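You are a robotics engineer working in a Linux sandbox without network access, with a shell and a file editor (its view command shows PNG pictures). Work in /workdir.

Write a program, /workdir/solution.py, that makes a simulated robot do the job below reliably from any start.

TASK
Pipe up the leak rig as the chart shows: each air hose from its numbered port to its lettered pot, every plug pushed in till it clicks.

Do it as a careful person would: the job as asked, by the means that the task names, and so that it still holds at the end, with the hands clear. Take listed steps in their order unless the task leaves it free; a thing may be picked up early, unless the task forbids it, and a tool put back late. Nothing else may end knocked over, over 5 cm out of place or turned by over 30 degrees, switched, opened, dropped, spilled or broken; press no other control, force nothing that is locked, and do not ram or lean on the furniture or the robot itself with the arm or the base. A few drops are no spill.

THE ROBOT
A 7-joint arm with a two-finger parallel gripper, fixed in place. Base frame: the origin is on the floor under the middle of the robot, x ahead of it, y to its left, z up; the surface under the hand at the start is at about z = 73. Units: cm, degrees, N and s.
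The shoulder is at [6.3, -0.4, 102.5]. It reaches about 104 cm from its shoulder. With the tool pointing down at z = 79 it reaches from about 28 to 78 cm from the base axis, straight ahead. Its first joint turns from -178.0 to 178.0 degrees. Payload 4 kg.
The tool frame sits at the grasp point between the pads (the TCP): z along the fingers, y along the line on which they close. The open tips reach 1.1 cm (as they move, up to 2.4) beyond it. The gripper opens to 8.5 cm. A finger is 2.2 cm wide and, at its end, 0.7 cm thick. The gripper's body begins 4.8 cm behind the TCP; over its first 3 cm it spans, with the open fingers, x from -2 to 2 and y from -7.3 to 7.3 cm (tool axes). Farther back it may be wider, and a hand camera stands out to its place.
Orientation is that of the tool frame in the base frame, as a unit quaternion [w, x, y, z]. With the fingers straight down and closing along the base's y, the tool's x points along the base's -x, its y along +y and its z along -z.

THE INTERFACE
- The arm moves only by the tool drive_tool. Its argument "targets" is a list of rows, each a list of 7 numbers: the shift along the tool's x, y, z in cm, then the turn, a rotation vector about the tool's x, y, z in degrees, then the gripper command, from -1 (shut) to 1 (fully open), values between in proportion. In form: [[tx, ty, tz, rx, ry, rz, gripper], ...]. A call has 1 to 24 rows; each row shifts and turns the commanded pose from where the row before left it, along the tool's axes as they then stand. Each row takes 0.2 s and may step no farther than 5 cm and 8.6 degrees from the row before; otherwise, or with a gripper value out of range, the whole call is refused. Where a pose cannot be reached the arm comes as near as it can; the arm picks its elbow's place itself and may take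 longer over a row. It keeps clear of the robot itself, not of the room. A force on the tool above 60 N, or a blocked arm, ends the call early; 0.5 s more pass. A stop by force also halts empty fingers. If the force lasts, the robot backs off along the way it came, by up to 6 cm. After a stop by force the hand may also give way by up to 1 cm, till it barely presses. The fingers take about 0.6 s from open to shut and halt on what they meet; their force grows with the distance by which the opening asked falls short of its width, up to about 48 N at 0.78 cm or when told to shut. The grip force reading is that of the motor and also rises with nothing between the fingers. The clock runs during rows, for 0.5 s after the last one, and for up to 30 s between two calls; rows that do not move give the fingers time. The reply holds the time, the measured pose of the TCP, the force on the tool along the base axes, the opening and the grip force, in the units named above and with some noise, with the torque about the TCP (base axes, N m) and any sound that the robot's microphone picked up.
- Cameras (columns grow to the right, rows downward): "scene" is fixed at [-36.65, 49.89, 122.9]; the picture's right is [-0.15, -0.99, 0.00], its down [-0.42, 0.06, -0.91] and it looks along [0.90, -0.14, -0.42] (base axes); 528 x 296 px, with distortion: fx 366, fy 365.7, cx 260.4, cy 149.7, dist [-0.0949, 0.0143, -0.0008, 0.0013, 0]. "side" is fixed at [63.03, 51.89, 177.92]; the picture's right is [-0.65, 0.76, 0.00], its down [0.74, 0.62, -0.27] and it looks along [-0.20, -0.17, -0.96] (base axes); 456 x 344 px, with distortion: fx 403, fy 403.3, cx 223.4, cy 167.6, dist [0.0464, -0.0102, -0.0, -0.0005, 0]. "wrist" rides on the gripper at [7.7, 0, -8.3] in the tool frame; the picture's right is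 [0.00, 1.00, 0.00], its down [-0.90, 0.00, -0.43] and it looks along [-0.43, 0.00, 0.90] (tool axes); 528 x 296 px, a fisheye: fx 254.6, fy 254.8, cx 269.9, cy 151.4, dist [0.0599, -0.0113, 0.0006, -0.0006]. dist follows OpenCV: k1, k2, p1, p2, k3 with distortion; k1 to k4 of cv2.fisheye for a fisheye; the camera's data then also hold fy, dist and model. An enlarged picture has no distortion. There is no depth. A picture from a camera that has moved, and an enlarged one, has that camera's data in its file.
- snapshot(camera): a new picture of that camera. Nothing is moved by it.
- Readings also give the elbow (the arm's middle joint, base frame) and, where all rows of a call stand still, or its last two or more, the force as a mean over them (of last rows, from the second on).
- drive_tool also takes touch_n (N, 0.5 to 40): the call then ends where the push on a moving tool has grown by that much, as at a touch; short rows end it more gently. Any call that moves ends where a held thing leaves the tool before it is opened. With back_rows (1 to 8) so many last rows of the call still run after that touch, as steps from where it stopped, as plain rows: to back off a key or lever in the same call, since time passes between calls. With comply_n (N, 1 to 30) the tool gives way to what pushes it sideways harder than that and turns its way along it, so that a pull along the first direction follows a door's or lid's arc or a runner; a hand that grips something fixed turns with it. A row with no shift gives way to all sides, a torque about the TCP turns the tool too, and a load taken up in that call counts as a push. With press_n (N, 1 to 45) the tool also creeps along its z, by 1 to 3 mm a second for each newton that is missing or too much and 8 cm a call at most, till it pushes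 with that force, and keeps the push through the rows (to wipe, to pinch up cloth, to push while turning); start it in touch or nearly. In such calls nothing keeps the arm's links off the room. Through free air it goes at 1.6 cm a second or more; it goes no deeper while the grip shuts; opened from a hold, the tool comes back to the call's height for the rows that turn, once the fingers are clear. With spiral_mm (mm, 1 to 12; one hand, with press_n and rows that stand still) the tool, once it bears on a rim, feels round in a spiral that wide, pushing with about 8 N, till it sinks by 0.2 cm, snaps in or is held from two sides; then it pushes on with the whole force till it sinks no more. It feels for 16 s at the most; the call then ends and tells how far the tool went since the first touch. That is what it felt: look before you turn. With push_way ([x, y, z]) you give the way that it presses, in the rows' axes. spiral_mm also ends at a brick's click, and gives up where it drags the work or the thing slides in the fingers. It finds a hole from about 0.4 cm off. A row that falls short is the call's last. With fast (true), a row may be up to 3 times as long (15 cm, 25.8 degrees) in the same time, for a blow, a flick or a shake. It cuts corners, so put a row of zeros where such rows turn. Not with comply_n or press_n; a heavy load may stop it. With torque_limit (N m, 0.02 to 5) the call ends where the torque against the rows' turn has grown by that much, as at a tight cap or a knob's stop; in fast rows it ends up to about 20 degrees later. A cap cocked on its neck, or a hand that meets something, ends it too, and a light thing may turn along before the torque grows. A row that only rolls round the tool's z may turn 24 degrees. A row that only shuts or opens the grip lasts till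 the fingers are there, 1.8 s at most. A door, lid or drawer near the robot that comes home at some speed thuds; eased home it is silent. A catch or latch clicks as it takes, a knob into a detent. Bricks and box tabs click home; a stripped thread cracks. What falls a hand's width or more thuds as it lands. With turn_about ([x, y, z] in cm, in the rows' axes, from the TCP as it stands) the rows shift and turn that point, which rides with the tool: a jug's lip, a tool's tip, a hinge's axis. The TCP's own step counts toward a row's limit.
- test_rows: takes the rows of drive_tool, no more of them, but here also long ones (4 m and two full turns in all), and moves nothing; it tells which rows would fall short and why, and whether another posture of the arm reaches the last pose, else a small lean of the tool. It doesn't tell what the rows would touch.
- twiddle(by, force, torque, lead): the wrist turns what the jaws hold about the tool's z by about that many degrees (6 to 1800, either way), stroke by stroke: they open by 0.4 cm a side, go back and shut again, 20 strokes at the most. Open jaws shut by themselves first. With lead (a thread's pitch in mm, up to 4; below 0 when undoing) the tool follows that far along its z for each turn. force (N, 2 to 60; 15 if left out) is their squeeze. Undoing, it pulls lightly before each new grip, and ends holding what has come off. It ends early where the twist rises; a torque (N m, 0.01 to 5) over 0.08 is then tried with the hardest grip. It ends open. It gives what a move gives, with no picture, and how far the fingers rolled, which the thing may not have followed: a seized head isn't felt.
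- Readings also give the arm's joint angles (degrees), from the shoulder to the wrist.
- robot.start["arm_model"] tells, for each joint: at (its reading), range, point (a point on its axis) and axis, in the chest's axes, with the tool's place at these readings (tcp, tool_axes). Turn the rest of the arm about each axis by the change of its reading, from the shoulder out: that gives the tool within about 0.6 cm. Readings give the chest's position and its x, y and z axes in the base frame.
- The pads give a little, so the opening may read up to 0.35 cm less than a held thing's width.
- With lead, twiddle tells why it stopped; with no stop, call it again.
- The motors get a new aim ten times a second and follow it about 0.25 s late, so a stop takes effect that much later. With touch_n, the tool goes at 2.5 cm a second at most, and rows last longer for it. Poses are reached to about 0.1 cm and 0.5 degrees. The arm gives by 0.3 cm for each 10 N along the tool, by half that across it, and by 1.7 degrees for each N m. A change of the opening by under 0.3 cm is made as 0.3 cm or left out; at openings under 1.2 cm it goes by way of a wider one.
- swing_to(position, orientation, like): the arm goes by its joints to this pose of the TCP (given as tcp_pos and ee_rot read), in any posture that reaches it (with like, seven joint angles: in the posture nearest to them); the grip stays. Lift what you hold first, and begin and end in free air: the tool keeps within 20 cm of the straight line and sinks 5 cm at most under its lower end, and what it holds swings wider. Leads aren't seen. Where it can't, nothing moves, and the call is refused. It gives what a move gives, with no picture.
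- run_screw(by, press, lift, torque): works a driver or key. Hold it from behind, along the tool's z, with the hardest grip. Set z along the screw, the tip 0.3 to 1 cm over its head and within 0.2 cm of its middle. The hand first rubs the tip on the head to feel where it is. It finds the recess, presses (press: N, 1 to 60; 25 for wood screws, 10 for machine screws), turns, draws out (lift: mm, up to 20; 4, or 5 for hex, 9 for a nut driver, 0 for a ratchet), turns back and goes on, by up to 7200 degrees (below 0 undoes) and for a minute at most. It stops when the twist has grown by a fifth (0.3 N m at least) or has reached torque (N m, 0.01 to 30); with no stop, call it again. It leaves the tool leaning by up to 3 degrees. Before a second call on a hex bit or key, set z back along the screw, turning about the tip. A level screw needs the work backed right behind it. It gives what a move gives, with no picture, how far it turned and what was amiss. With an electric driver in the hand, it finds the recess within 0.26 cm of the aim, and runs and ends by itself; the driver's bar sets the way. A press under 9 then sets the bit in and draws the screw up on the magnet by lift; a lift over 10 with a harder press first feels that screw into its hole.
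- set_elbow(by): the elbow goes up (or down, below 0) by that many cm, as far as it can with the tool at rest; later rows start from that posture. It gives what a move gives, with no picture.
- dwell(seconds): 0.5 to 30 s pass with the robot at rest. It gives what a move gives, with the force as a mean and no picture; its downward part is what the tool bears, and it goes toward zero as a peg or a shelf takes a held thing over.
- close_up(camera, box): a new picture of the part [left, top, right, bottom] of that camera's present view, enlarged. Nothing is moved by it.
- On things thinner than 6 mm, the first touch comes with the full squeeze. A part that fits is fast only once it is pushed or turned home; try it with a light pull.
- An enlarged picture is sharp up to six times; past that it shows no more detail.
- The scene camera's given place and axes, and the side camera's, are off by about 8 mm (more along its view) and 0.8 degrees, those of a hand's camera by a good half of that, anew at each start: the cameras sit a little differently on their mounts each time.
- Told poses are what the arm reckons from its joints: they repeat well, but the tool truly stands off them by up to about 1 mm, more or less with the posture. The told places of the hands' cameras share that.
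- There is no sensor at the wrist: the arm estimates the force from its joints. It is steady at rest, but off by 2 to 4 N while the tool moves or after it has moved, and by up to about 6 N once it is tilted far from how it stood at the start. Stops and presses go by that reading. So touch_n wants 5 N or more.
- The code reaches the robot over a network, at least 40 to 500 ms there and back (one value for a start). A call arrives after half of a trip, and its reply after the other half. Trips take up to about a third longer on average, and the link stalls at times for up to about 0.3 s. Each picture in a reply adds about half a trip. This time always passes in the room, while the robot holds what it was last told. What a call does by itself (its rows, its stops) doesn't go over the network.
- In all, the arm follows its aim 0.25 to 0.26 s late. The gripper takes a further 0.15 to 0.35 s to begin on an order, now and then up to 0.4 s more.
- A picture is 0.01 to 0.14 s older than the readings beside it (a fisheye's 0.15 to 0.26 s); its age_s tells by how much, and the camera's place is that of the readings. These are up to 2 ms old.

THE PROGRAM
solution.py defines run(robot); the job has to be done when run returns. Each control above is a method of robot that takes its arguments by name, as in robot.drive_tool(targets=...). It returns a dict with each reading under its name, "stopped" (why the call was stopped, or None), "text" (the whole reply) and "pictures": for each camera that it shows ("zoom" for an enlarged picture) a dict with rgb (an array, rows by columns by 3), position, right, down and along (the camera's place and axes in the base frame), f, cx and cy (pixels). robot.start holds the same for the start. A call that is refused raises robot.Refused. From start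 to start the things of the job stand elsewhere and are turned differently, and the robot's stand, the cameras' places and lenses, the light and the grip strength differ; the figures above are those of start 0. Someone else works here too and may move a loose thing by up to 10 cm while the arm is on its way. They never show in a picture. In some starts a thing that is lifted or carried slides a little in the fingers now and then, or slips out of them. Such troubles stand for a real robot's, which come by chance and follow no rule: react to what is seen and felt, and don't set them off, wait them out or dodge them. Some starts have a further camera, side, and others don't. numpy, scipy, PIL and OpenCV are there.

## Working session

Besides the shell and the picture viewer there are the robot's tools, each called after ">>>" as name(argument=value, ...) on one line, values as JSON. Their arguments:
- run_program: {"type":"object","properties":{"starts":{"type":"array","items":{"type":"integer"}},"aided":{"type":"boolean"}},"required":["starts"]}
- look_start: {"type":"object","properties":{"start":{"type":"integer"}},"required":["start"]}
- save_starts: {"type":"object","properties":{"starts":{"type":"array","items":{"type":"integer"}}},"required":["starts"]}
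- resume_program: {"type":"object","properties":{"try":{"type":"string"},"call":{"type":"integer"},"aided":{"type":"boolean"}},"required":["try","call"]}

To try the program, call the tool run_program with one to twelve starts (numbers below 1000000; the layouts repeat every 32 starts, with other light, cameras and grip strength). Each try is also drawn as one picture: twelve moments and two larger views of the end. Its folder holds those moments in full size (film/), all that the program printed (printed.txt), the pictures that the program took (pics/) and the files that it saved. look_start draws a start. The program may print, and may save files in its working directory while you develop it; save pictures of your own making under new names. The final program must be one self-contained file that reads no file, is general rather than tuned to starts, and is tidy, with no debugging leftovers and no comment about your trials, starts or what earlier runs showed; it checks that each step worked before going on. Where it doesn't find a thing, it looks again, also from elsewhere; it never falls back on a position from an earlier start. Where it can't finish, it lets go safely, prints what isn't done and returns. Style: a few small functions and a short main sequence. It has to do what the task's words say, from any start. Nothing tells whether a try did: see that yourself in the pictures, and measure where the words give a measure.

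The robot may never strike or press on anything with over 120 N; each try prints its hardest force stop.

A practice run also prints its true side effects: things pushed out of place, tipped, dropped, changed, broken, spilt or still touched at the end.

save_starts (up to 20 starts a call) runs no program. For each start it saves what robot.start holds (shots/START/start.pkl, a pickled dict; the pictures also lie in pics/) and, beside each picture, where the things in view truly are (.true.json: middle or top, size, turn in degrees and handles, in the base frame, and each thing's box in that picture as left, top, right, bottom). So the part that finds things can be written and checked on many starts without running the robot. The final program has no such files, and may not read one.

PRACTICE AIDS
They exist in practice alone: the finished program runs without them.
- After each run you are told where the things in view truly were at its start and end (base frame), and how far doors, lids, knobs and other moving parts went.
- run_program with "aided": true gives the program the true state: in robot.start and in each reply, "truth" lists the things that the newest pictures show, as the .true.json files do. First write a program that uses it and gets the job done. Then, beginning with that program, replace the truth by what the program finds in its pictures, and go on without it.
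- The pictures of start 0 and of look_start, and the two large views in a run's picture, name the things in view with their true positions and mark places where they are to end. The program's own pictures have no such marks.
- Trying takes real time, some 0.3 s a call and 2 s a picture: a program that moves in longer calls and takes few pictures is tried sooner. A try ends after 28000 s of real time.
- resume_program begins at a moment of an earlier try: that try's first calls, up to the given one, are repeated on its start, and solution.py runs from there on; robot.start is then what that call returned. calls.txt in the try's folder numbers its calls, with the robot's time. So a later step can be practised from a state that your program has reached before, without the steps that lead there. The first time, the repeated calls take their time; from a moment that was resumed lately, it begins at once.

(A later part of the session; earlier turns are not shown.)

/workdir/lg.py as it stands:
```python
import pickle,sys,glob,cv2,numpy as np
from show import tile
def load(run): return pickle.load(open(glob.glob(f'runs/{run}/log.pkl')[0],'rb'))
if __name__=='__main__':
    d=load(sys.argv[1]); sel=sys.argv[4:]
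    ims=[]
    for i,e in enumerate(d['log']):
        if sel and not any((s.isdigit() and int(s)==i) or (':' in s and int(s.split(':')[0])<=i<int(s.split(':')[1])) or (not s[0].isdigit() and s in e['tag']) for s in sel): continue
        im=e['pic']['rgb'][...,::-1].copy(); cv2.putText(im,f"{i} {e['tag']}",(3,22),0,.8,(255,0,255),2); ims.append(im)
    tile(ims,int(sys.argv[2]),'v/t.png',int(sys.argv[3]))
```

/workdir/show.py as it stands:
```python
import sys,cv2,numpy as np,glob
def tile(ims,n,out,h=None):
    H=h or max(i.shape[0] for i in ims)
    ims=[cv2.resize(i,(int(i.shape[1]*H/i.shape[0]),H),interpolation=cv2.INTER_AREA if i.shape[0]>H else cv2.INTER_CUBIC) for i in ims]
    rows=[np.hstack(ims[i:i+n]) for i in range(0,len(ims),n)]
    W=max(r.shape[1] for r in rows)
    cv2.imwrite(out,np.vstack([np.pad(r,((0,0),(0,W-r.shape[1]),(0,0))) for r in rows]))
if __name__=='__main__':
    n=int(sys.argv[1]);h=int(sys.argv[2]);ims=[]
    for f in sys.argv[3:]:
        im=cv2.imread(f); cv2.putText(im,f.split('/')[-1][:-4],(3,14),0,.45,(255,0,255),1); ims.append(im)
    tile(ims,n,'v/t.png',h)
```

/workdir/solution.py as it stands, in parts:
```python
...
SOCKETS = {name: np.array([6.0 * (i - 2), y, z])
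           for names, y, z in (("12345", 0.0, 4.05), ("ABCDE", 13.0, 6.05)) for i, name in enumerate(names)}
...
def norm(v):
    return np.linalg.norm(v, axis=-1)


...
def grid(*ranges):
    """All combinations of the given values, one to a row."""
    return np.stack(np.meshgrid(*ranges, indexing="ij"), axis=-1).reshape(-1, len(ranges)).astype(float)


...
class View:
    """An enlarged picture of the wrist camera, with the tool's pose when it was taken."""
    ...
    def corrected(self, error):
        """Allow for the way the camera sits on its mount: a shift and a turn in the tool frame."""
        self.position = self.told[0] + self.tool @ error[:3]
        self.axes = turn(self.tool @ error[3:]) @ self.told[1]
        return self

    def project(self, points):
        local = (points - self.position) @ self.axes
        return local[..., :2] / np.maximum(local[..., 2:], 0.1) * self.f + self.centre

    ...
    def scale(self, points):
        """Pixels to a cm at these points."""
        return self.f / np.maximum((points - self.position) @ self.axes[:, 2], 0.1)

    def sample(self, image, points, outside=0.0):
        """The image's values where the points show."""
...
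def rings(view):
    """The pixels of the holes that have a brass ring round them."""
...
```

View /workdir/v/t.png

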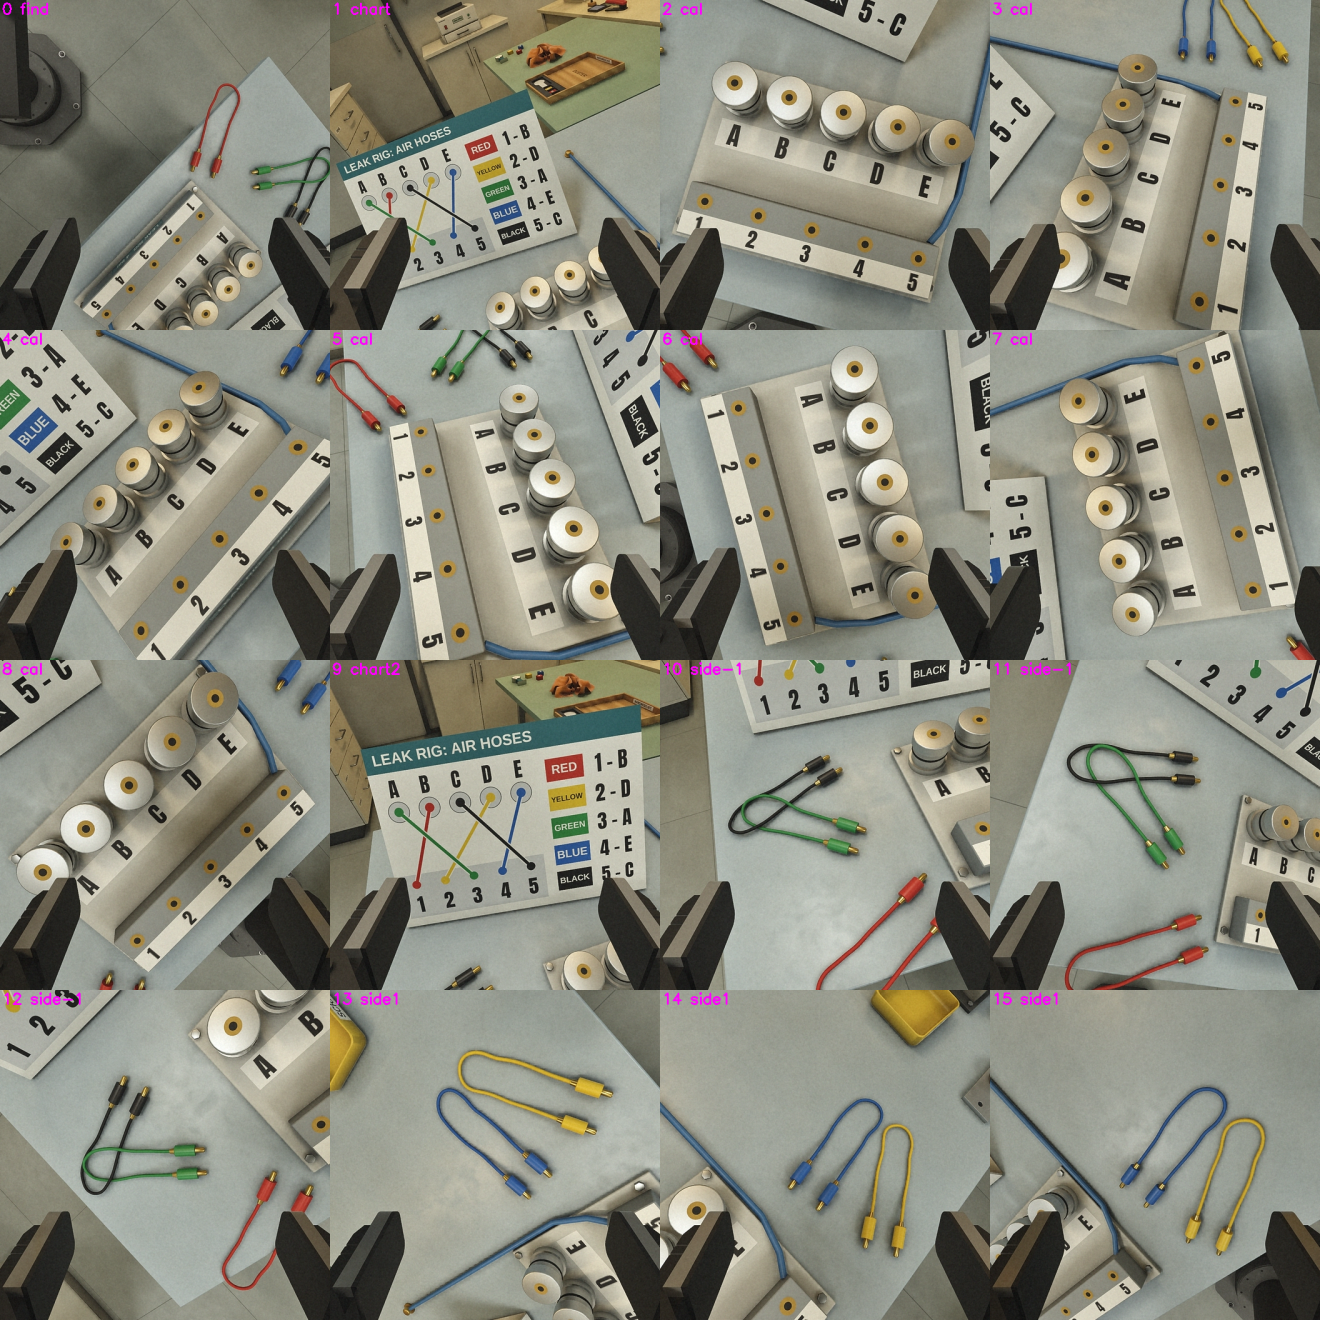

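>>> run_program(starts=[3,5,14,18,42,53,90,127], aided=true)

```text
start 3: the program ran to its end; ended at 116 s after 51 calls; force stops 0; side effects: none; picture: runs/016_start3/film.png
truly, at the start (base frame, cm): air hose middle [21.9, 54.7, 73.3]; hose plug middle [23.9, 45.0, 73.7], turned 59.0 degrees; hose plug middle [26.3, 46.8, 73.7], turned 22.0 degrees; air hose middle [65.1, 5.3, 73.3]; hose plug middle [58.7, 12.6, 73.7], turned -164.0 degrees; hose plug middle [62.6, 14.7, 73.7], turned 61.0 degrees; air hose middle [31.7, 60.7, 73.8]; hose plug middle [34.2, 51.9, 73.7], turned 8.0 degrees; hose plug middle [37.5, 53.6, 73.9], turned 17.0 degrees; air hose middle [80.2, 17.2, 73.3]; hose plug middle [72.2, 22.7, 73.7], turned 170.0 degrees; hose plug middle [75.5, 25.7, 73.7], turned 55.0 degrees; air hose middle [31.8, 65.2, 73.3]; hose plug middle [37.0, 57.0, 73.7], turned 161.0 degrees; hose plug middle [40.1, 60.1, 73.7], turned 131.0 degrees
truly, at the end (base frame, cm): air hose middle [21.9, 54.7, 73.3]; hose plug middle [23.9, 45.0, 73.7], turned 59.0 degrees; hose plug middle [26.3, 46.8, 73.7], turned 22.0 degrees; air hose middle [65.1, 5.3, 73.3]; hose plug middle [58.7, 12.6, 73.7], turned -164.0 degrees; hose plug middle [62.6, 14.7, 73.7], turned 61.0 degrees; air hose middle [31.7, 60.7, 73.8]; hose plug middle [34.2, 51.9, 73.7], turned 8.0 degrees; hose plug middle [37.5, 53.6, 73.9], turned 17.0 degrees; air hose middle [80.2, 17.2, 73.3]; hose plug middle [72.2, 22.7, 73.7], turned 170.0 degrees; hose plug middle [75.5, 25.7, 73.7], turned 55.0 degrees; air hose middle [31.8, 65.2, 73.3]; hose plug middle [37.0, 57.0, 73.7], turned 161.0 degrees; hose plug middle [40.1, 60.1, 73.7], turned 131.0 degrees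; scrap tray middle [99.3, 3.9, 74.4], turned -45.0 degrees
rig [46.119 32.936 73.   ] -45.34185830324716 1
chart [-10.746  19.703   0.   ] -1.6000000000000014 0.9999963
rig [ 46.03   33.236  73.007 -44.887  -0.06    0.139   0.286   0.038   0.166  -0.543] 68 0.010027271107049839 0.04954257497363124
chart [-10.064  20.14    0.   ] -1.000000000000007 0.99999994
real 78.99299430847168 sim 115.5

start 5: the program ran to its end; ended at 116 s after 50 calls; force stops 0; side effects: none; picture: runs/016_start5/film.png
truly, at the start (base frame, cm): air hose middle [15.6, 64.5, 73.3]; hose plug middle [17.1, 54.9, 73.7], turned 36.0 degrees; hose plug middle [21.2, 56.5, 73.7], turned 49.0 degrees; air hose middle [61.4, 17.7, 73.3]; hose plug middle [52.7, 22.1, 73.7], turned -142.0 degrees; hose plug middle [55.5, 25.5, 73.7], turned 83.0 degrees; air hose middle [23.4, 66.8, 73.3]; hose plug middle [27.1, 57.8, 73.7], turned 71.0 degrees; hose plug middle [30.7, 60.3, 73.7], turned 123.0 degrees; air hose middle [67.6, 24.5, 73.3]; hose plug middle [60.2, 30.9, 73.7], turned 164.0 degrees; hose plug middle [63.8, 33.5, 73.7], turned 48.0 degrees; air hose middle [28.2, 75.6, 73.3]; hose plug middle [33.2, 67.3, 73.7], turned 80.0 degrees; hose plug middle [36.3, 70.4, 73.7], turned 132.0 degrees
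truly, at the end (base frame, cm): air hose middle [15.6, 64.5, 73.3]; hose plug middle [17.1, 54.9, 73.7], turned 36.0 degrees; hose plug middle [21.2, 56.5, 73.7], turned 49.0 degrees; air hose middle [61.4, 17.7, 73.3]; hose plug middle [52.7, 22.1, 73.7], turned -142.0 degrees; hose plug middle [55.5, 25.5, 73.7], turned 83.0 degrees; air hose middle [23.4, 66.8, 73.3]; hose plug middle [27.1, 57.8, 73.7], turned 71.0 degrees; hose plug middle [30.7, 60.3, 73.7], turned 123.0 degrees; air hose middle [67.6, 24.5, 73.3]; hose plug middle [60.2, 30.9, 73.7], turned 164.0 degrees; hose plug middle [63.8, 33.5, 73.7], turned 48.0 degrees; air hose middle [28.2, 75.6, 73.3]; hose plug middle [33.2, 67.3, 73.7], turned 80.0 degrees; hose plug middle [36.3, 70.4, 73.7], turned 132.0 degrees; scrap tray middle [92.3, 11.0, 74.4], turned -45.0 degrees
rig [38.208 40.668 73.   ] -44.955457996314166 1
chart [-6.508 28.894  0.   ] 9.600000000000001 0.94742185
rig [ 38.761  40.41   73.039 -45.029  -0.491   0.118   0.241  -0.028  -0.245   0.07 ] 68 0.011529207839034371 0.05522649755852786
chart [-7.423 28.107  0.   ] 11.799999999999997 0.93153733
real 78.64406728744507 sim 115.5

start 14: the program ran to its end; ended at 104 s after 49 calls; force stops 0; side effects: none; picture: runs/016_start14/film.png
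truly, at the start (base frame, cm): air hose middle [14.1, 67.8, 73.3]; hose plug middle [20.5, 60.4, 73.7], turned 68.0 degrees; hose plug middle [23.0, 64.0, 73.7], turned 82.0 degrees; air hose middle [67.0, 24.7, 73.5]; hose plug middle [57.8, 27.1, 73.7], turned 65.0 degrees; hose plug middle [58.5, 28.8, 73.7], turned 75.0 degrees; air hose middle [23.8, 67.7, 73.3]; hose plug middle [28.8, 59.2, 73.7], turned 62.0 degrees; hose plug middle [31.7, 62.4, 73.7], turned 146.0 degrees; air hose middle [72.4, 25.5, 73.4]; hose plug middle [67.7, 33.9, 73.7], turned -165.0 degrees; hose plug middle [72.2, 35.4, 73.7], turned -169.0 degrees; air hose middle [26.7, 77.1, 73.3]; hose plug middle [31.6, 68.8, 73.7], turned 79.0 degrees; hose plug middle [34.8, 71.9, 73.7], turned 132.0 degrees
truly, at the end (base frame, cm): air hose middle [14.1, 67.8, 73.3]; hose plug middle [20.5, 60.4, 73.7], turned 68.0 degrees; hose plug middle [23.0, 64.0, 73.7], turned 82.0 degrees; air hose middle [67.0, 24.7, 73.5]; hose plug middle [57.8, 27.1, 73.7], turned 65.0 degrees; hose plug middle [58.5, 28.8, 73.7], turned 75.0 degrees; air hose middle [23.8, 67.7, 73.3]; hose plug middle [28.8, 59.2, 73.7], turned 62.0 degrees; hose plug middle [31.7, 62.4, 73.7], turned 146.0 degrees; air hose middle [72.4, 25.5, 73.4]; hose plug middle [67.7, 33.9, 73.7], turned -165.0 degrees; hose plug middle [72.2, 35.4, 73.7], turned -169.0 degrees; air hose middle [26.7, 77.1, 73.3]; hose plug middle [31.6, 68.8, 73.7], turned 79.0 degrees; hose plug middle [34.8, 71.9, 73.7], turned 132.0 degrees; scrap tray middle [95.8, 14.5, 74.4], turned -45.0 degrees
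rig [42.49 44.28 73.  ] -45.00034756635133 1
chart [-13.435  28.04    0.   ] -16.4 0.9996604
rig [ 42.4    43.826  73.018 -44.77   -0.13    0.079   0.38    0.537  -0.168   0.009] 69 0.010720719740514924 0.06498431476658881
chart [-13.874  28.379   0.   ] -15.0 0.9342883
real 72.9400007724762 sim 104.0

start 18: the program ran to its end; ended at 132 s after 65 calls; force stops 0; side effects: none; picture: runs/016_start18/film.png
truly, at the start (base frame, cm): air hose middle [4.6, 58.6, 73.3]; hose plug middle [9.0, 50.0, 73.7], turned 54.0 degrees; hose plug middle [12.3, 52.8, 73.7], turned 67.0 degrees; air hose middle [51.5, 10.3, 73.3]; hose plug middle [44.6, 17.2, 73.7], turned -160.0 degrees; hose plug middle [48.4, 19.5, 73.7], turned 65.0 degrees; air hose middle [11.7, 65.8, 73.3]; hose plug middle [14.7, 56.6, 73.7], turned 67.0 degrees; hose plug middle [18.5, 58.9, 73.7], turned 119.0 degrees; air hose middle [63.9, 25.4, 73.3]; hose plug middle [57.1, 32.4, 73.7], turned 159.0 degrees; hose plug middle [60.9, 34.7, 73.7], turned 43.0 degrees; air hose middle [15.1, 72.6, 73.3]; hose plug middle [21.8, 65.6, 73.7], turned 92.0 degrees; hose plug middle [24.2, 69.3, 73.7], turned 145.0 degrees
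truly, at the end (base frame, cm): air hose middle [4.6, 58.6, 73.3]; hose plug middle [9.0, 50.0, 73.7], turned 54.0 degrees; hose plug middle [12.3, 52.8, 73.7], turned 67.0 degrees; air hose middle [51.5, 10.3, 73.3]; hose plug middle [44.6, 17.2, 73.7], turned -160.0 degrees; hose plug middle [48.4, 19.5, 73.7], turned 65.0 degrees; air hose middle [11.7, 65.8, 73.3]; hose plug middle [14.7, 56.6, 73.7], turned 67.0 degrees; hose plug middle [18.5, 58.9, 73.7], turned 119.0 degrees; air hose middle [63.9, 25.4, 73.3]; hose plug middle [57.1, 32.4, 73.7], turned 159.0 degrees; hose plug middle [60.9, 34.7, 73.7], turned 43.0 degrees; air hose middle [15.1, 72.6, 73.3]; hose plug middle [21.8, 65.6, 73.7], turned 92.0 degrees; hose plug middle [24.2, 69.3, 73.7], turned 145.0 degrees; scrap tray middle [81.7, 7.4, 74.4], turned -45.0 degrees
rig [27.873 36.777 73.   ] -44.76371801105022 3
chart [-11.049  27.52    0.   ] 9.399999999999999 0.93836755
rig [ 28.437  36.65   73.017 -44.707  -0.61    0.17    0.077  -0.069  -0.049  -0.135] 68 0.01170249188021183 0.08310305172892393
chart [-12.19   26.547   0.   ] 8.600000000000001 0.97109365
real 89.82842254638672 sim 131.3

start 42: the program ran to its end; ended at 129 s after 59 calls; force stops 0; side effects: none; picture: runs/016_start42/film.png
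truly, at the start (base frame, cm): air hose middle [6.6, 57.8, 73.7]; hose plug middle [12.6, 50.4, 73.7], turned 52.0 degrees; hose plug middle [14.7, 52.8, 73.7], turned 47.0 degrees; air hose middle [51.2, 11.5, 73.3]; hose plug middle [45.0, 19.1, 73.7], turned -166.0 degrees; hose plug middle [49.0, 21.0, 73.7], turned 59.0 degrees; air hose middle [8.2, 63.8, 73.5]; hose plug middle [16.6, 59.8, 73.8], turned 63.0 degrees; hose plug middle [18.2, 63.4, 73.7], turned 79.0 degrees; air hose middle [66.3, 27.0, 73.3]; hose plug middle [57.7, 31.6, 73.7], turned 177.0 degrees; hose plug middle [60.6, 34.9, 73.7], turned 61.0 degrees; air hose middle [15.2, 71.2, 73.3]; hose plug middle [23.2, 65.8, 73.7], turned 105.0 degrees; hose plug middle [24.8, 70.0, 73.7], turned 158.0 degrees
truly, at the end (base frame, cm): air hose middle [6.6, 57.8, 73.7]; hose plug middle [12.6, 50.4, 73.7], turned 52.0 degrees; hose plug middle [14.7, 52.8, 73.7], turned 47.0 degrees; air hose middle [51.2, 11.5, 73.3]; hose plug middle [45.0, 19.1, 73.7], turned -166.0 degrees; hose plug middle [49.0, 21.0, 73.7], turned 59.0 degrees; air hose middle [8.2, 63.8, 73.5]; hose plug middle [16.6, 59.8, 73.8], turned 63.0 degrees; hose plug middle [18.2, 63.4, 73.7], turned 79.0 degrees; air hose middle [66.3, 27.0, 73.3]; hose plug middle [57.7, 31.6, 73.7], turned 177.0 degrees; hose plug middle [60.6, 34.9, 73.7], turned 61.0 degrees; air hose middle [15.2, 71.2, 73.3]; hose plug middle [23.2, 65.8, 73.7], turned 105.0 degrees; hose plug middle [24.8, 70.0, 73.7], turned 158.0 degrees; scrap tray middle [85.2, 11.0, 74.4], turned -45.0 degrees
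rig [31.342 39.945 73.   ] -44.903670271933585 5
chart [-12.88   25.516   0.   ] -6.799999999999997 0.9021553
rig [ 31.766  40.433  73.046 -44.911  -0.365   0.493  -0.038   0.003  -0.048  -0.065] 68 0.009057080095291197 0.048739633522740335
chart [-16.841  24.389   0.   ] -4.600000000000001 0.92607546
real 90.25302314758301 sim 128.7

start 53: the program ran to its end; ended at 133 s after 72 calls; force stops 0; side effects: none; picture: runs/016_start53/film.png
truly, at the start (base frame, cm): air hose middle [21.8, 63.8, 73.5]; hose plug middle [24.4, 54.1, 73.7], turned -154.0 degrees; hose plug middle [27.8, 56.6, 73.8], turned -145.0 degrees; air hose middle [65.1, 14.3, 73.3]; hose plug middle [61.0, 23.2, 73.7], turned 180.0 degrees; hose plug middle [65.3, 24.1, 73.7], turned 45.0 degrees; air hose middle [24.6, 69.3, 73.6]; hose plug middle [30.5, 62.2, 73.7], turned 55.0 degrees; hose plug middle [33.0, 64.2, 73.7], turned 48.0 degrees; air hose middle [80.0, 24.4, 73.3]; hose plug middle [72.4, 30.4, 73.7], turned 167.0 degrees; hose plug middle [75.8, 33.2, 73.7], turned 51.0 degrees; air hose middle [32.5, 72.7, 73.3]; hose plug middle [39.6, 66.0, 73.7], turned 95.0 degrees; hose plug middle [41.8, 69.8, 73.7], turned 148.0 degrees
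truly, at the end (base frame, cm): air hose middle [21.8, 63.8, 73.5]; hose plug middle [24.4, 54.1, 73.7], turned -154.0 degrees; hose plug middle [27.8, 56.6, 73.8], turned -145.0 degrees; air hose middle [65.1, 14.3, 73.3]; hose plug middle [61.0, 23.2, 73.7], turned 180.0 degrees; hose plug middle [65.3, 24.1, 73.7], turned 45.0 degrees; air hose middle [24.6, 69.3, 73.6]; hose plug middle [30.5, 62.2, 73.7], turned 55.0 degrees; hose plug middle [33.0, 64.2, 73.7], turned 48.0 degrees; air hose middle [80.0, 24.4, 73.3]; hose plug middle [72.4, 30.4, 73.7], turned 167.0 degrees; hose plug middle [75.8, 33.2, 73.7], turned 51.0 degrees; air hose middle [32.5, 72.7, 73.3]; hose plug middle [39.6, 66.0, 73.7], turned 95.0 degrees; hose plug middle [41.8, 69.8, 73.7], turned 148.0 degrees; scrap tray middle [99.3, 11.0, 74.4], turned -45.0 degrees
rig [45.85  40.536 73.   ] -44.25693536903141 7
chart [-11.711  23.242   0.   ] 0.20000000000000284 0.9795646
rig [ 46.048  40.363  73.083 -44.908  -0.483   0.113   0.167  -0.094   0.175   0.425] 68 0.007094617445085855 0.07764443897304274
chart [-12.319  22.545   0.   ] 0.20000000000000284 0.91377676
real 98.32729935646057 sim 133.1

start 90: the program ran to its end; ended at 108 s after 49 calls; force stops 0; side effects: none; picture: runs/016_start90/film.png
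truly, at the start (base frame, cm): air hose middle [24.3, 53.4, 73.3]; hose plug middle [29.7, 45.3, 73.7], turned 61.0 degrees; hose plug middle [32.7, 48.5, 73.7], turned 73.0 degrees; air hose middle [69.2, 11.7, 73.3]; hose plug middle [62.0, 18.3, 73.7], turned -158.0 degrees; hose plug middle [65.6, 20.8, 73.7], turned 67.0 degrees; air hose middle [30.2, 63.9, 73.5]; hose plug middle [34.8, 55.1, 73.7], turned -142.0 degrees; hose plug middle [37.3, 58.1, 73.7], turned -147.0 degrees; air hose middle [81.4, 22.5, 73.3]; hose plug middle [73.0, 27.4, 73.7], turned 175.0 degrees; hose plug middle [76.0, 30.6, 73.7], turned 59.0 degrees; air hose middle [34.9, 67.6, 73.5]; hose plug middle [42.2, 61.6, 73.8], turned 56.0 degrees; hose plug middle [44.1, 64.7, 73.7], turned 61.0 degrees
truly, at the end (base frame, cm): air hose middle [24.3, 53.4, 73.3]; hose plug middle [29.7, 45.3, 73.7], turned 61.0 degrees; hose plug middle [32.7, 48.5, 73.7], turned 73.0 degrees; air hose middle [69.2, 11.7, 73.3]; hose plug middle [62.0, 18.3, 73.7], turned -158.0 degrees; hose plug middle [65.6, 20.8, 73.7], turned 67.0 degrees; air hose middle [30.2, 63.9, 73.5]; hose plug middle [34.8, 55.1, 73.7], turned -142.0 degrees; hose plug middle [37.3, 58.1, 73.7], turned -147.0 degrees; air hose middle [81.4, 22.5, 73.3]; hose plug middle [73.0, 27.4, 73.7], turned 175.0 degrees; hose plug middle [76.0, 30.6, 73.7], turned 59.0 degrees; air hose middle [34.9, 67.6, 73.5]; hose plug middle [42.2, 61.6, 73.8], turned 56.0 degrees; hose plug middle [44.1, 64.7, 73.7], turned 61.0 degrees; cell cover middle [90.5, -8.5, 74.9], turned -45.0 degrees
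rig [49.396 37.095 73.   ] -45.1459361132345 2
chart [-6.202 24.065  0.   ] 1.0 0.9816537
rig [ 49.584  36.661  73.164 -44.298  -0.696  -0.002  -0.101   0.251   0.109  -0.889] 67 0.02617983674752415 0.20459020938574216
chart [-6.464 23.876  0.   ] 2.6000000000000014 0.9246604
real 75.85632944107056 sim 107.5

start 127: the program ran to its end; ended at 119 s after 54 calls; force stops 0; side effects: none; picture: runs/016_start127/film.png
truly, at the start (base frame, cm): air hose middle [8.7, 54.4, 73.3]; hose plug middle [14.6, 46.7, 73.7], turned 65.0 degrees; hose plug middle [17.4, 50.1, 73.7], turned 77.0 degrees; air hose middle [57.0, 13.1, 73.3]; hose plug middle [49.7, 19.5, 73.7], turned -157.0 degrees; hose plug middle [53.3, 22.1, 73.7], turned 68.0 degrees; air hose middle [17.1, 60.6, 73.3]; hose plug middle [23.5, 53.3, 73.7], turned 90.0 degrees; hose plug middle [26.0, 56.9, 73.7], turned 143.0 degrees; air hose middle [71.5, 22.1, 73.3]; hose plug middle [62.0, 24.4, 73.7], turned -169.0 degrees; hose plug middle [64.0, 28.3, 73.7], turned 76.0 degrees; air hose middle [19.6, 74.4, 73.3]; hose plug middle [22.5, 65.2, 73.7], turned 66.0 degrees; hose plug middle [26.3, 67.4, 73.7], turned 119.0 degrees
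truly, at the end (base frame, cm): air hose middle [8.7, 54.4, 73.3]; hose plug middle [14.6, 46.7, 73.7], turned 65.0 degrees; hose plug middle [17.4, 50.1, 73.7], turned 77.0 degrees; air hose middle [57.0, 13.1, 73.3]; hose plug middle [49.7, 19.5, 73.7], turned -157.0 degrees; hose plug middle [53.3, 22.1, 73.7], turned 68.0 degrees; air hose middle [17.1, 60.6, 73.3]; hose plug middle [23.5, 53.3, 73.7], turned 90.0 degrees; hose plug middle [26.0, 56.9, 73.7], turned 143.0 degrees; air hose middle [71.5, 22.1, 73.3]; hose plug middle [62.0, 24.4, 73.7], turned -169.0 degrees; hose plug middle [64.0, 28.3, 73.7], turned 76.0 degrees; air hose middle [19.6, 74.4, 73.3]; hose plug middle [22.5, 65.2, 73.7], turned 66.0 degrees; hose plug middle [26.3, 67.4, 73.7], turned 119.0 degrees; scrap tray middle [88.7, 7.4, 74.4], turned -45.0 degrees
rig [34.87 36.8  73.  ] -44.791125655800904 3
chart [-11.628  23.416   0.   ] 2.799999999999997 0.9048659
rig [ 35.302  36.759  73.09  -44.686   0.355   0.126  -1.093  -0.035  -0.048  -0.159] 67 0.013876405747101504 0.20887105243405985
chart [-12.071  22.874   0.   ] 3.3999999999999986 0.99994653
real 85.21765804290771 sim 119.2
```

```bash
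cd /workdir; python3 - <<'E'
from lg import *
ims=[]
for f in sorted(glob.glob('runs/016_*')):
    d=load(f[5:]); L=d['log']
    for e in (L[-7],L[-6],L[-4],L[-2]):
        im=e['pic']['rgb'][...,::-1].copy(); cv2.putText(im,f[9:],(3,22),0,.8,(255,0,255),2); ims.append(im)
tile(ims,8,'v/t.png',250)
E
```

```text
(no output)
```

View /workdir/v/t.png

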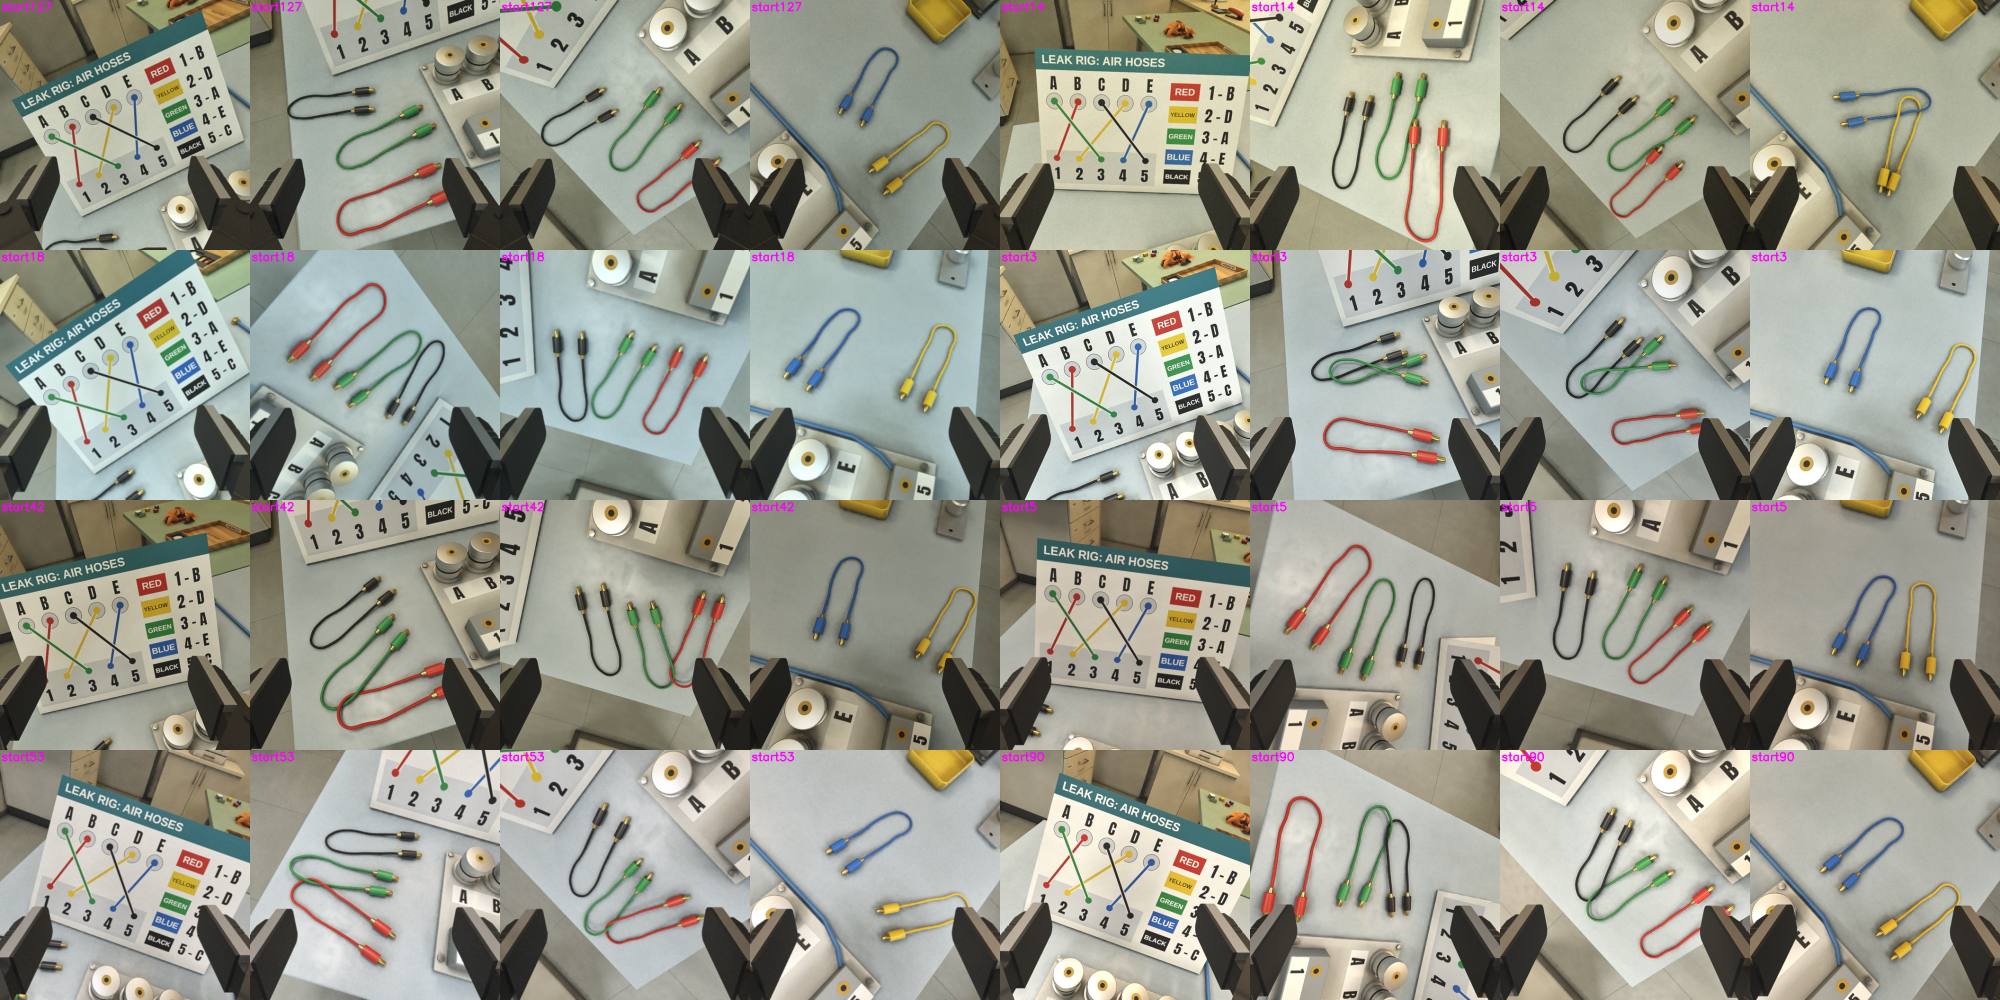

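```bash
cd /workdir && cat > chk_cal.py <<'E'
from solution import *
from lg import load
import glob,sys
for f in sys.argv[1:]:
    d=load(f); model=np.array(list(SOCKETS.values()))@d['axes'].T+d['origin']; print(f)
    for e in d['log']:
        if e['tag']!='cal': continue
        v=View(e['pic'],e['tcp'],e['tool'],8.5).corrected(d['err']); H=rings(v); out=[]
        for h in H:
            m=(v.project(model)-h)/v.scale(model)[:,None]; k=norm(m).argmin()
            if norm(m[k])<2: out.append(m[k])
        out=np.array(out); cam=(np.array(e['pic']['position'])-e['tcp'])@e['tool']
        print(len(out),out.mean(0).round(3),out.std(0).round(3),e['pic']['age_s'],cam.round(2),e['q'])
E
python3 chk_cal.py 015_start9 016_start90 016_start127 016_start3
```

```text
015_start9
10 [ 0.011 -0.024] [0.006 0.004] 0.163 [ 7.83  0.02 -8.33] [44.8 20.7 -1.9 97.2 -9.5 31.8 20.8]
9 [ 0.027 -0.003] [0.003 0.008] 0.162 [ 7.81 -0.11 -8.37] [  86.5   65.5   17.9   35.8   33.2   97.5 -106. ]
10 [-0.009 -0.011] [0.008 0.007] 0.17 [ 7.77 -0.14 -8.28] [ 97.   28.9  28.6 123.1 -86.7 -26.5   8.8]
10 [-0.088  0.208] [0.011 0.031] 0.169 [ 7.74  0.12 -8.36] [ 15.2  54.9  -1.4  58.4 -48.6  86.9 114.7]
10 [ 0.023 -0.023] [0.004 0.006] 0.162 [ 7.72  0.1  -8.42] [ 33.6  46.   -2.2  60.1 -25.   73.2  92.2]
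10 [-0.002  0.002] [0.003 0.002] 0.168 [ 7.73 -0.12 -8.35] [  68.6   36.2    2.5   61.7   25.1   82.9 -132.8]
10 [-0.008  0.02 ] [0.007 0.004] 0.185 [ 7.8  -0.02 -8.39] [ 60.3  50.5  -0.6  48.1  19.8  80.  -62.4]
016_start90
10 [ 0.034 -0.002] [0.01  0.006] 0.236 [ 7.87  0.06 -8.3 ] [ 68.4  21.6  32.8  98.8 -14.   32.2  -1.2]
9 [0.035 0.037] [0.019 0.012] 0.23 [ 7.94  0.05 -8.21] [  82.8   55.8   18.9   58.3   36.    82.2 -109.2]
9 [ 0.048 -0.044] [0.015 0.028] 0.23 [ 7.77  0.07 -8.31] [ 35.   27.9  26.7 124.3  82.4 -52.  -11.7]
9 [0.01  0.041] [0.018 0.02 ] 0.221 [ 7.85  0.05 -8.36] [  3.3  64.8 -18.   39.  -33.2  95.4 107.4]
10 [-0.163 -0.027] [0.028 0.027] 0.227 [ 7.78  0.03 -8.39] [ 18.5  50.5 -18.4  53.2 -11.5  77.6  92. ]
10 [-0.026 -0.01 ] [0.01  0.007] 0.239 [ 7.95 -0.05 -8.25] [  58.6   31.4    1.6   70.2   26.3   75.5 -126.3]
10 [-0.027  0.008] [0.008 0.016] 0.235 [ 7.88  0.11 -8.28] [ 51.8  46.6  -0.2  56.1  19.7  73.3 -55.7]
016_start127
10 [-0.013 -0.001] [0.004 0.004] 0.192 [ 7.71 -0.12 -8.34] [ 43.4   7.5  -4.1 115.  -10.3  27.4  20.7]
9 [-0.035  0.16 ] [0.01  0.024] 0.196 [ 7.71  0.09 -8.44] [  89.1   51.7    2.2   65.2   42.2   93.4 -125.6]
10 [ 0.014 -0.032] [0.007 0.008] 0.202 [ 7.64 -0.05 -8.43] [  82.5   18.8   -0.4  123.5   69.    43.8 -142.7]
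9 [ 0.002 -0.032] [0.004 0.005] 0.171 [ 7.77 -0.07 -8.28] [  8.4  43.3  -3.4  83.7 -46.6  80.6 127.5]
10 [-0.007  0.035] [0.004 0.011] 0.181 [ 7.81 -0.02 -8.31] [ 34.3  42.5  -0.3  66.6 -22.9  82.9 120.6]
10 [ 0.01  -0.002] [0.008 0.005] 0.178 [ 7.64  0.   -8.43] [  74.1   22.9    2.1   84.1   25.9   77.5 -141.6]
9 [ 0.03  -0.007] [0.017 0.01 ] 0.172 [ 7.57 -0.05 -8.42] [ 64.9  47.7  -1.4  56.5  22.2  89.2 -96.6]
016_start3
10 [-0.016 -0.009] [0.003 0.003] 0.189 [ 7.79  0.02 -8.31] [-14.1  28.3 -64.5 103.6  29.9  35.1  -0.4]
9 [0.008 0.027] [0.008 0.013] 0.174 [ 7.77 -0.09 -8.36] [  66.7   50.9  -20.7   70.9   61.2   93.6 -128.2]
10 [0.012 0.016] [0.006 0.006] 0.196 [ 7.77  0.06 -8.27] [  7.9  23.2  -1.6 130.9  84.1 -41.9  -3.7]
9 [-0.005 -0.024] [0.003 0.008] 0.186 [ 7.71  0.09 -8.31] [ -2.1  58.1 -18.4  54.3 -32.6  90.6 114.2]
10 [-0.     0.011] [0.003 0.005] 0.18 [ 7.7   0.05 -8.35] [ 21.2  56.6 -16.6  39.7  -8.6  97.1 118. ]
10 [0.001 0.003] [0.005 0.004] 0.189 [ 7.65 -0.06 -8.34] [  53.1   32.5    1.7   64.5   16.8   86.9 -144.4]
10 [ 0.001 -0.022] [0.009 0.004] 0.173 [ 7.72 -0.06 -8.35] [ 55.   51.4   0.5  48.7  23.   88.7 -85.1]
```

```bash
cd /workdir && cat > chk_col.py <<'E'
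from solution import *
from lg import load
import glob,sys
for f in sorted(glob.glob('runs/01[56]_*')):
    d=load(f[5:]); L=d['log']; row={}
    for e in L:
        if not e['tag'].startswith('side'): continue
        v=View(e['pic'],e['tcp'],e['tool'],8.5).corrected(d['err']); px=v.rgb[::4,::4].reshape(-1,3)
        w=np.median(px[px.sum(1)>np.median(px.sum(1))],0)
        row.setdefault('w',[]).append(w)
        for t in e['truth']:
            if t['name']=='hose plug':
                c=v.sample(cv2.blur(v.rgb,(5,5)),np.array([t['centre']]),np.nan)[0]/w
                if np.isnan(c[0]): continue
                r,g,b=c; k='K' if c.max()<1.5*c.min() else 'R' if r>2*g else 'Y' if r>1.7*b and r>g else 'G' if g>b else 'B'
                row.setdefault(k,[]).append(c)
    print(f[9:],np.median(row['w'],0),*[f"{k}{np.median(row[k],0).round(2)}" for k in 'RYGBK'],'Kmax',np.max(row['K'],0).round(2))
    e=[e for e in L if e['tag']=='chart2'][0]; v=View(e['pic'],e['tcp'],e['tool'],8.5).corrected(d['err']); px=v.rgb[::4,::4].reshape(-1,3); w=np.median(px[px.sum(1)>np.percentile(px.sum(1),70)],0)
    o,ax=d['chart']; print('     teal',np.median(v.sample(v.rgb,o+grid(range(10,18),(28,29),(0,))@ax.T),0)/w,w)
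E
python3 chk_col.py
```

```text
start9 [168.5 172.5 161. ] R[1.09 0.42 0.35] Y[1.29 1.07 0.35] G[0.44 0.79 0.48] B[0.4  0.59 0.97] K[0.27 0.26 0.25] Kmax [0.33 0.31 0.29]
     teal [0.263 0.49  0.54 ] [192. 191. 175.]
start127 [156.  163.  151.5] R[1.1  0.42 0.36] Y[1.28 1.03 0.38] G[0.41 0.77 0.43] B[0.37 0.59 0.96] K[0.35 0.34 0.32] Kmax [0.38 0.36 0.34]
     teal [0.255 0.48  0.527] [198. 200. 182.]
start14 [187.5 189.  166. ] R[1.1  0.48 0.39] Y[1.23 1.06 0.37] G[0.42 0.79 0.44] B[0.46 0.67 1.  ] K[0.35 0.32 0.29] Kmax [0.45 0.41 0.38]
     teal [0.294 0.534 0.569] [223. 218. 188.]
start18 [173.5 193.  191.5] R[1.05 0.43 0.39] Y[1.26 1.07 0.42] G[0.45 0.82 0.5 ] B[0.43 0.64 1.  ] K[0.34 0.32 0.31] Kmax [0.39 0.37 0.36]
     teal [0.244 0.464 0.516] [205. 223. 219.]
start3 [192. 201. 196.] R[1.09 0.44 0.38] Y[1.25 1.04 0.43] G[0.48 0.84 0.52] B[0.43 0.64 1.  ] K[0.37 0.36 0.35] Kmax [0.44 0.42 0.41]
     teal [0.285 0.521 0.58 ] [237. 241. 232.]
start42 [164.5 165.5 151.5] R[1.1  0.45 0.38] Y[1.29 1.03 0.38] G[0.46 0.81 0.46] B[0.38 0.59 0.99] K[0.31 0.29 0.27] Kmax [0.4  0.37 0.35]
     teal [0.259 0.476 0.524] [193. 187. 166.]
start5 [168. 165. 155.] R[1.09 0.4  0.33] Y[1.29 1.07 0.38] G[0.38 0.77 0.41] B[0.41 0.61 0.99] K[0.28 0.26 0.25] Kmax [0.38 0.35 0.34]
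     teal [0.24  0.443 0.5  ] [202. 193. 176.]
start53 [202.  204.5 203.5] R[1.05 0.38 0.32] Y[1.25 1.07 0.44] G[0.41 0.78 0.45] B[0.44 0.65 1.  ] K[0.34 0.32 0.3 ] Kmax [0.4  0.38 0.37]
     teal [0.287 0.519 0.576] [216. 212. 205.]
start90 [199.  198.5 187.5] R[1.09 0.4  0.34] Y[1.26 1.08 0.43] G[0.45 0.82 0.49] B[0.45 0.63 1.  ] K[0.35 0.32 0.29] Kmax [0.54 0.46 0.42]
     teal [0.261 0.469 0.522] [247. 239. 223.]
```

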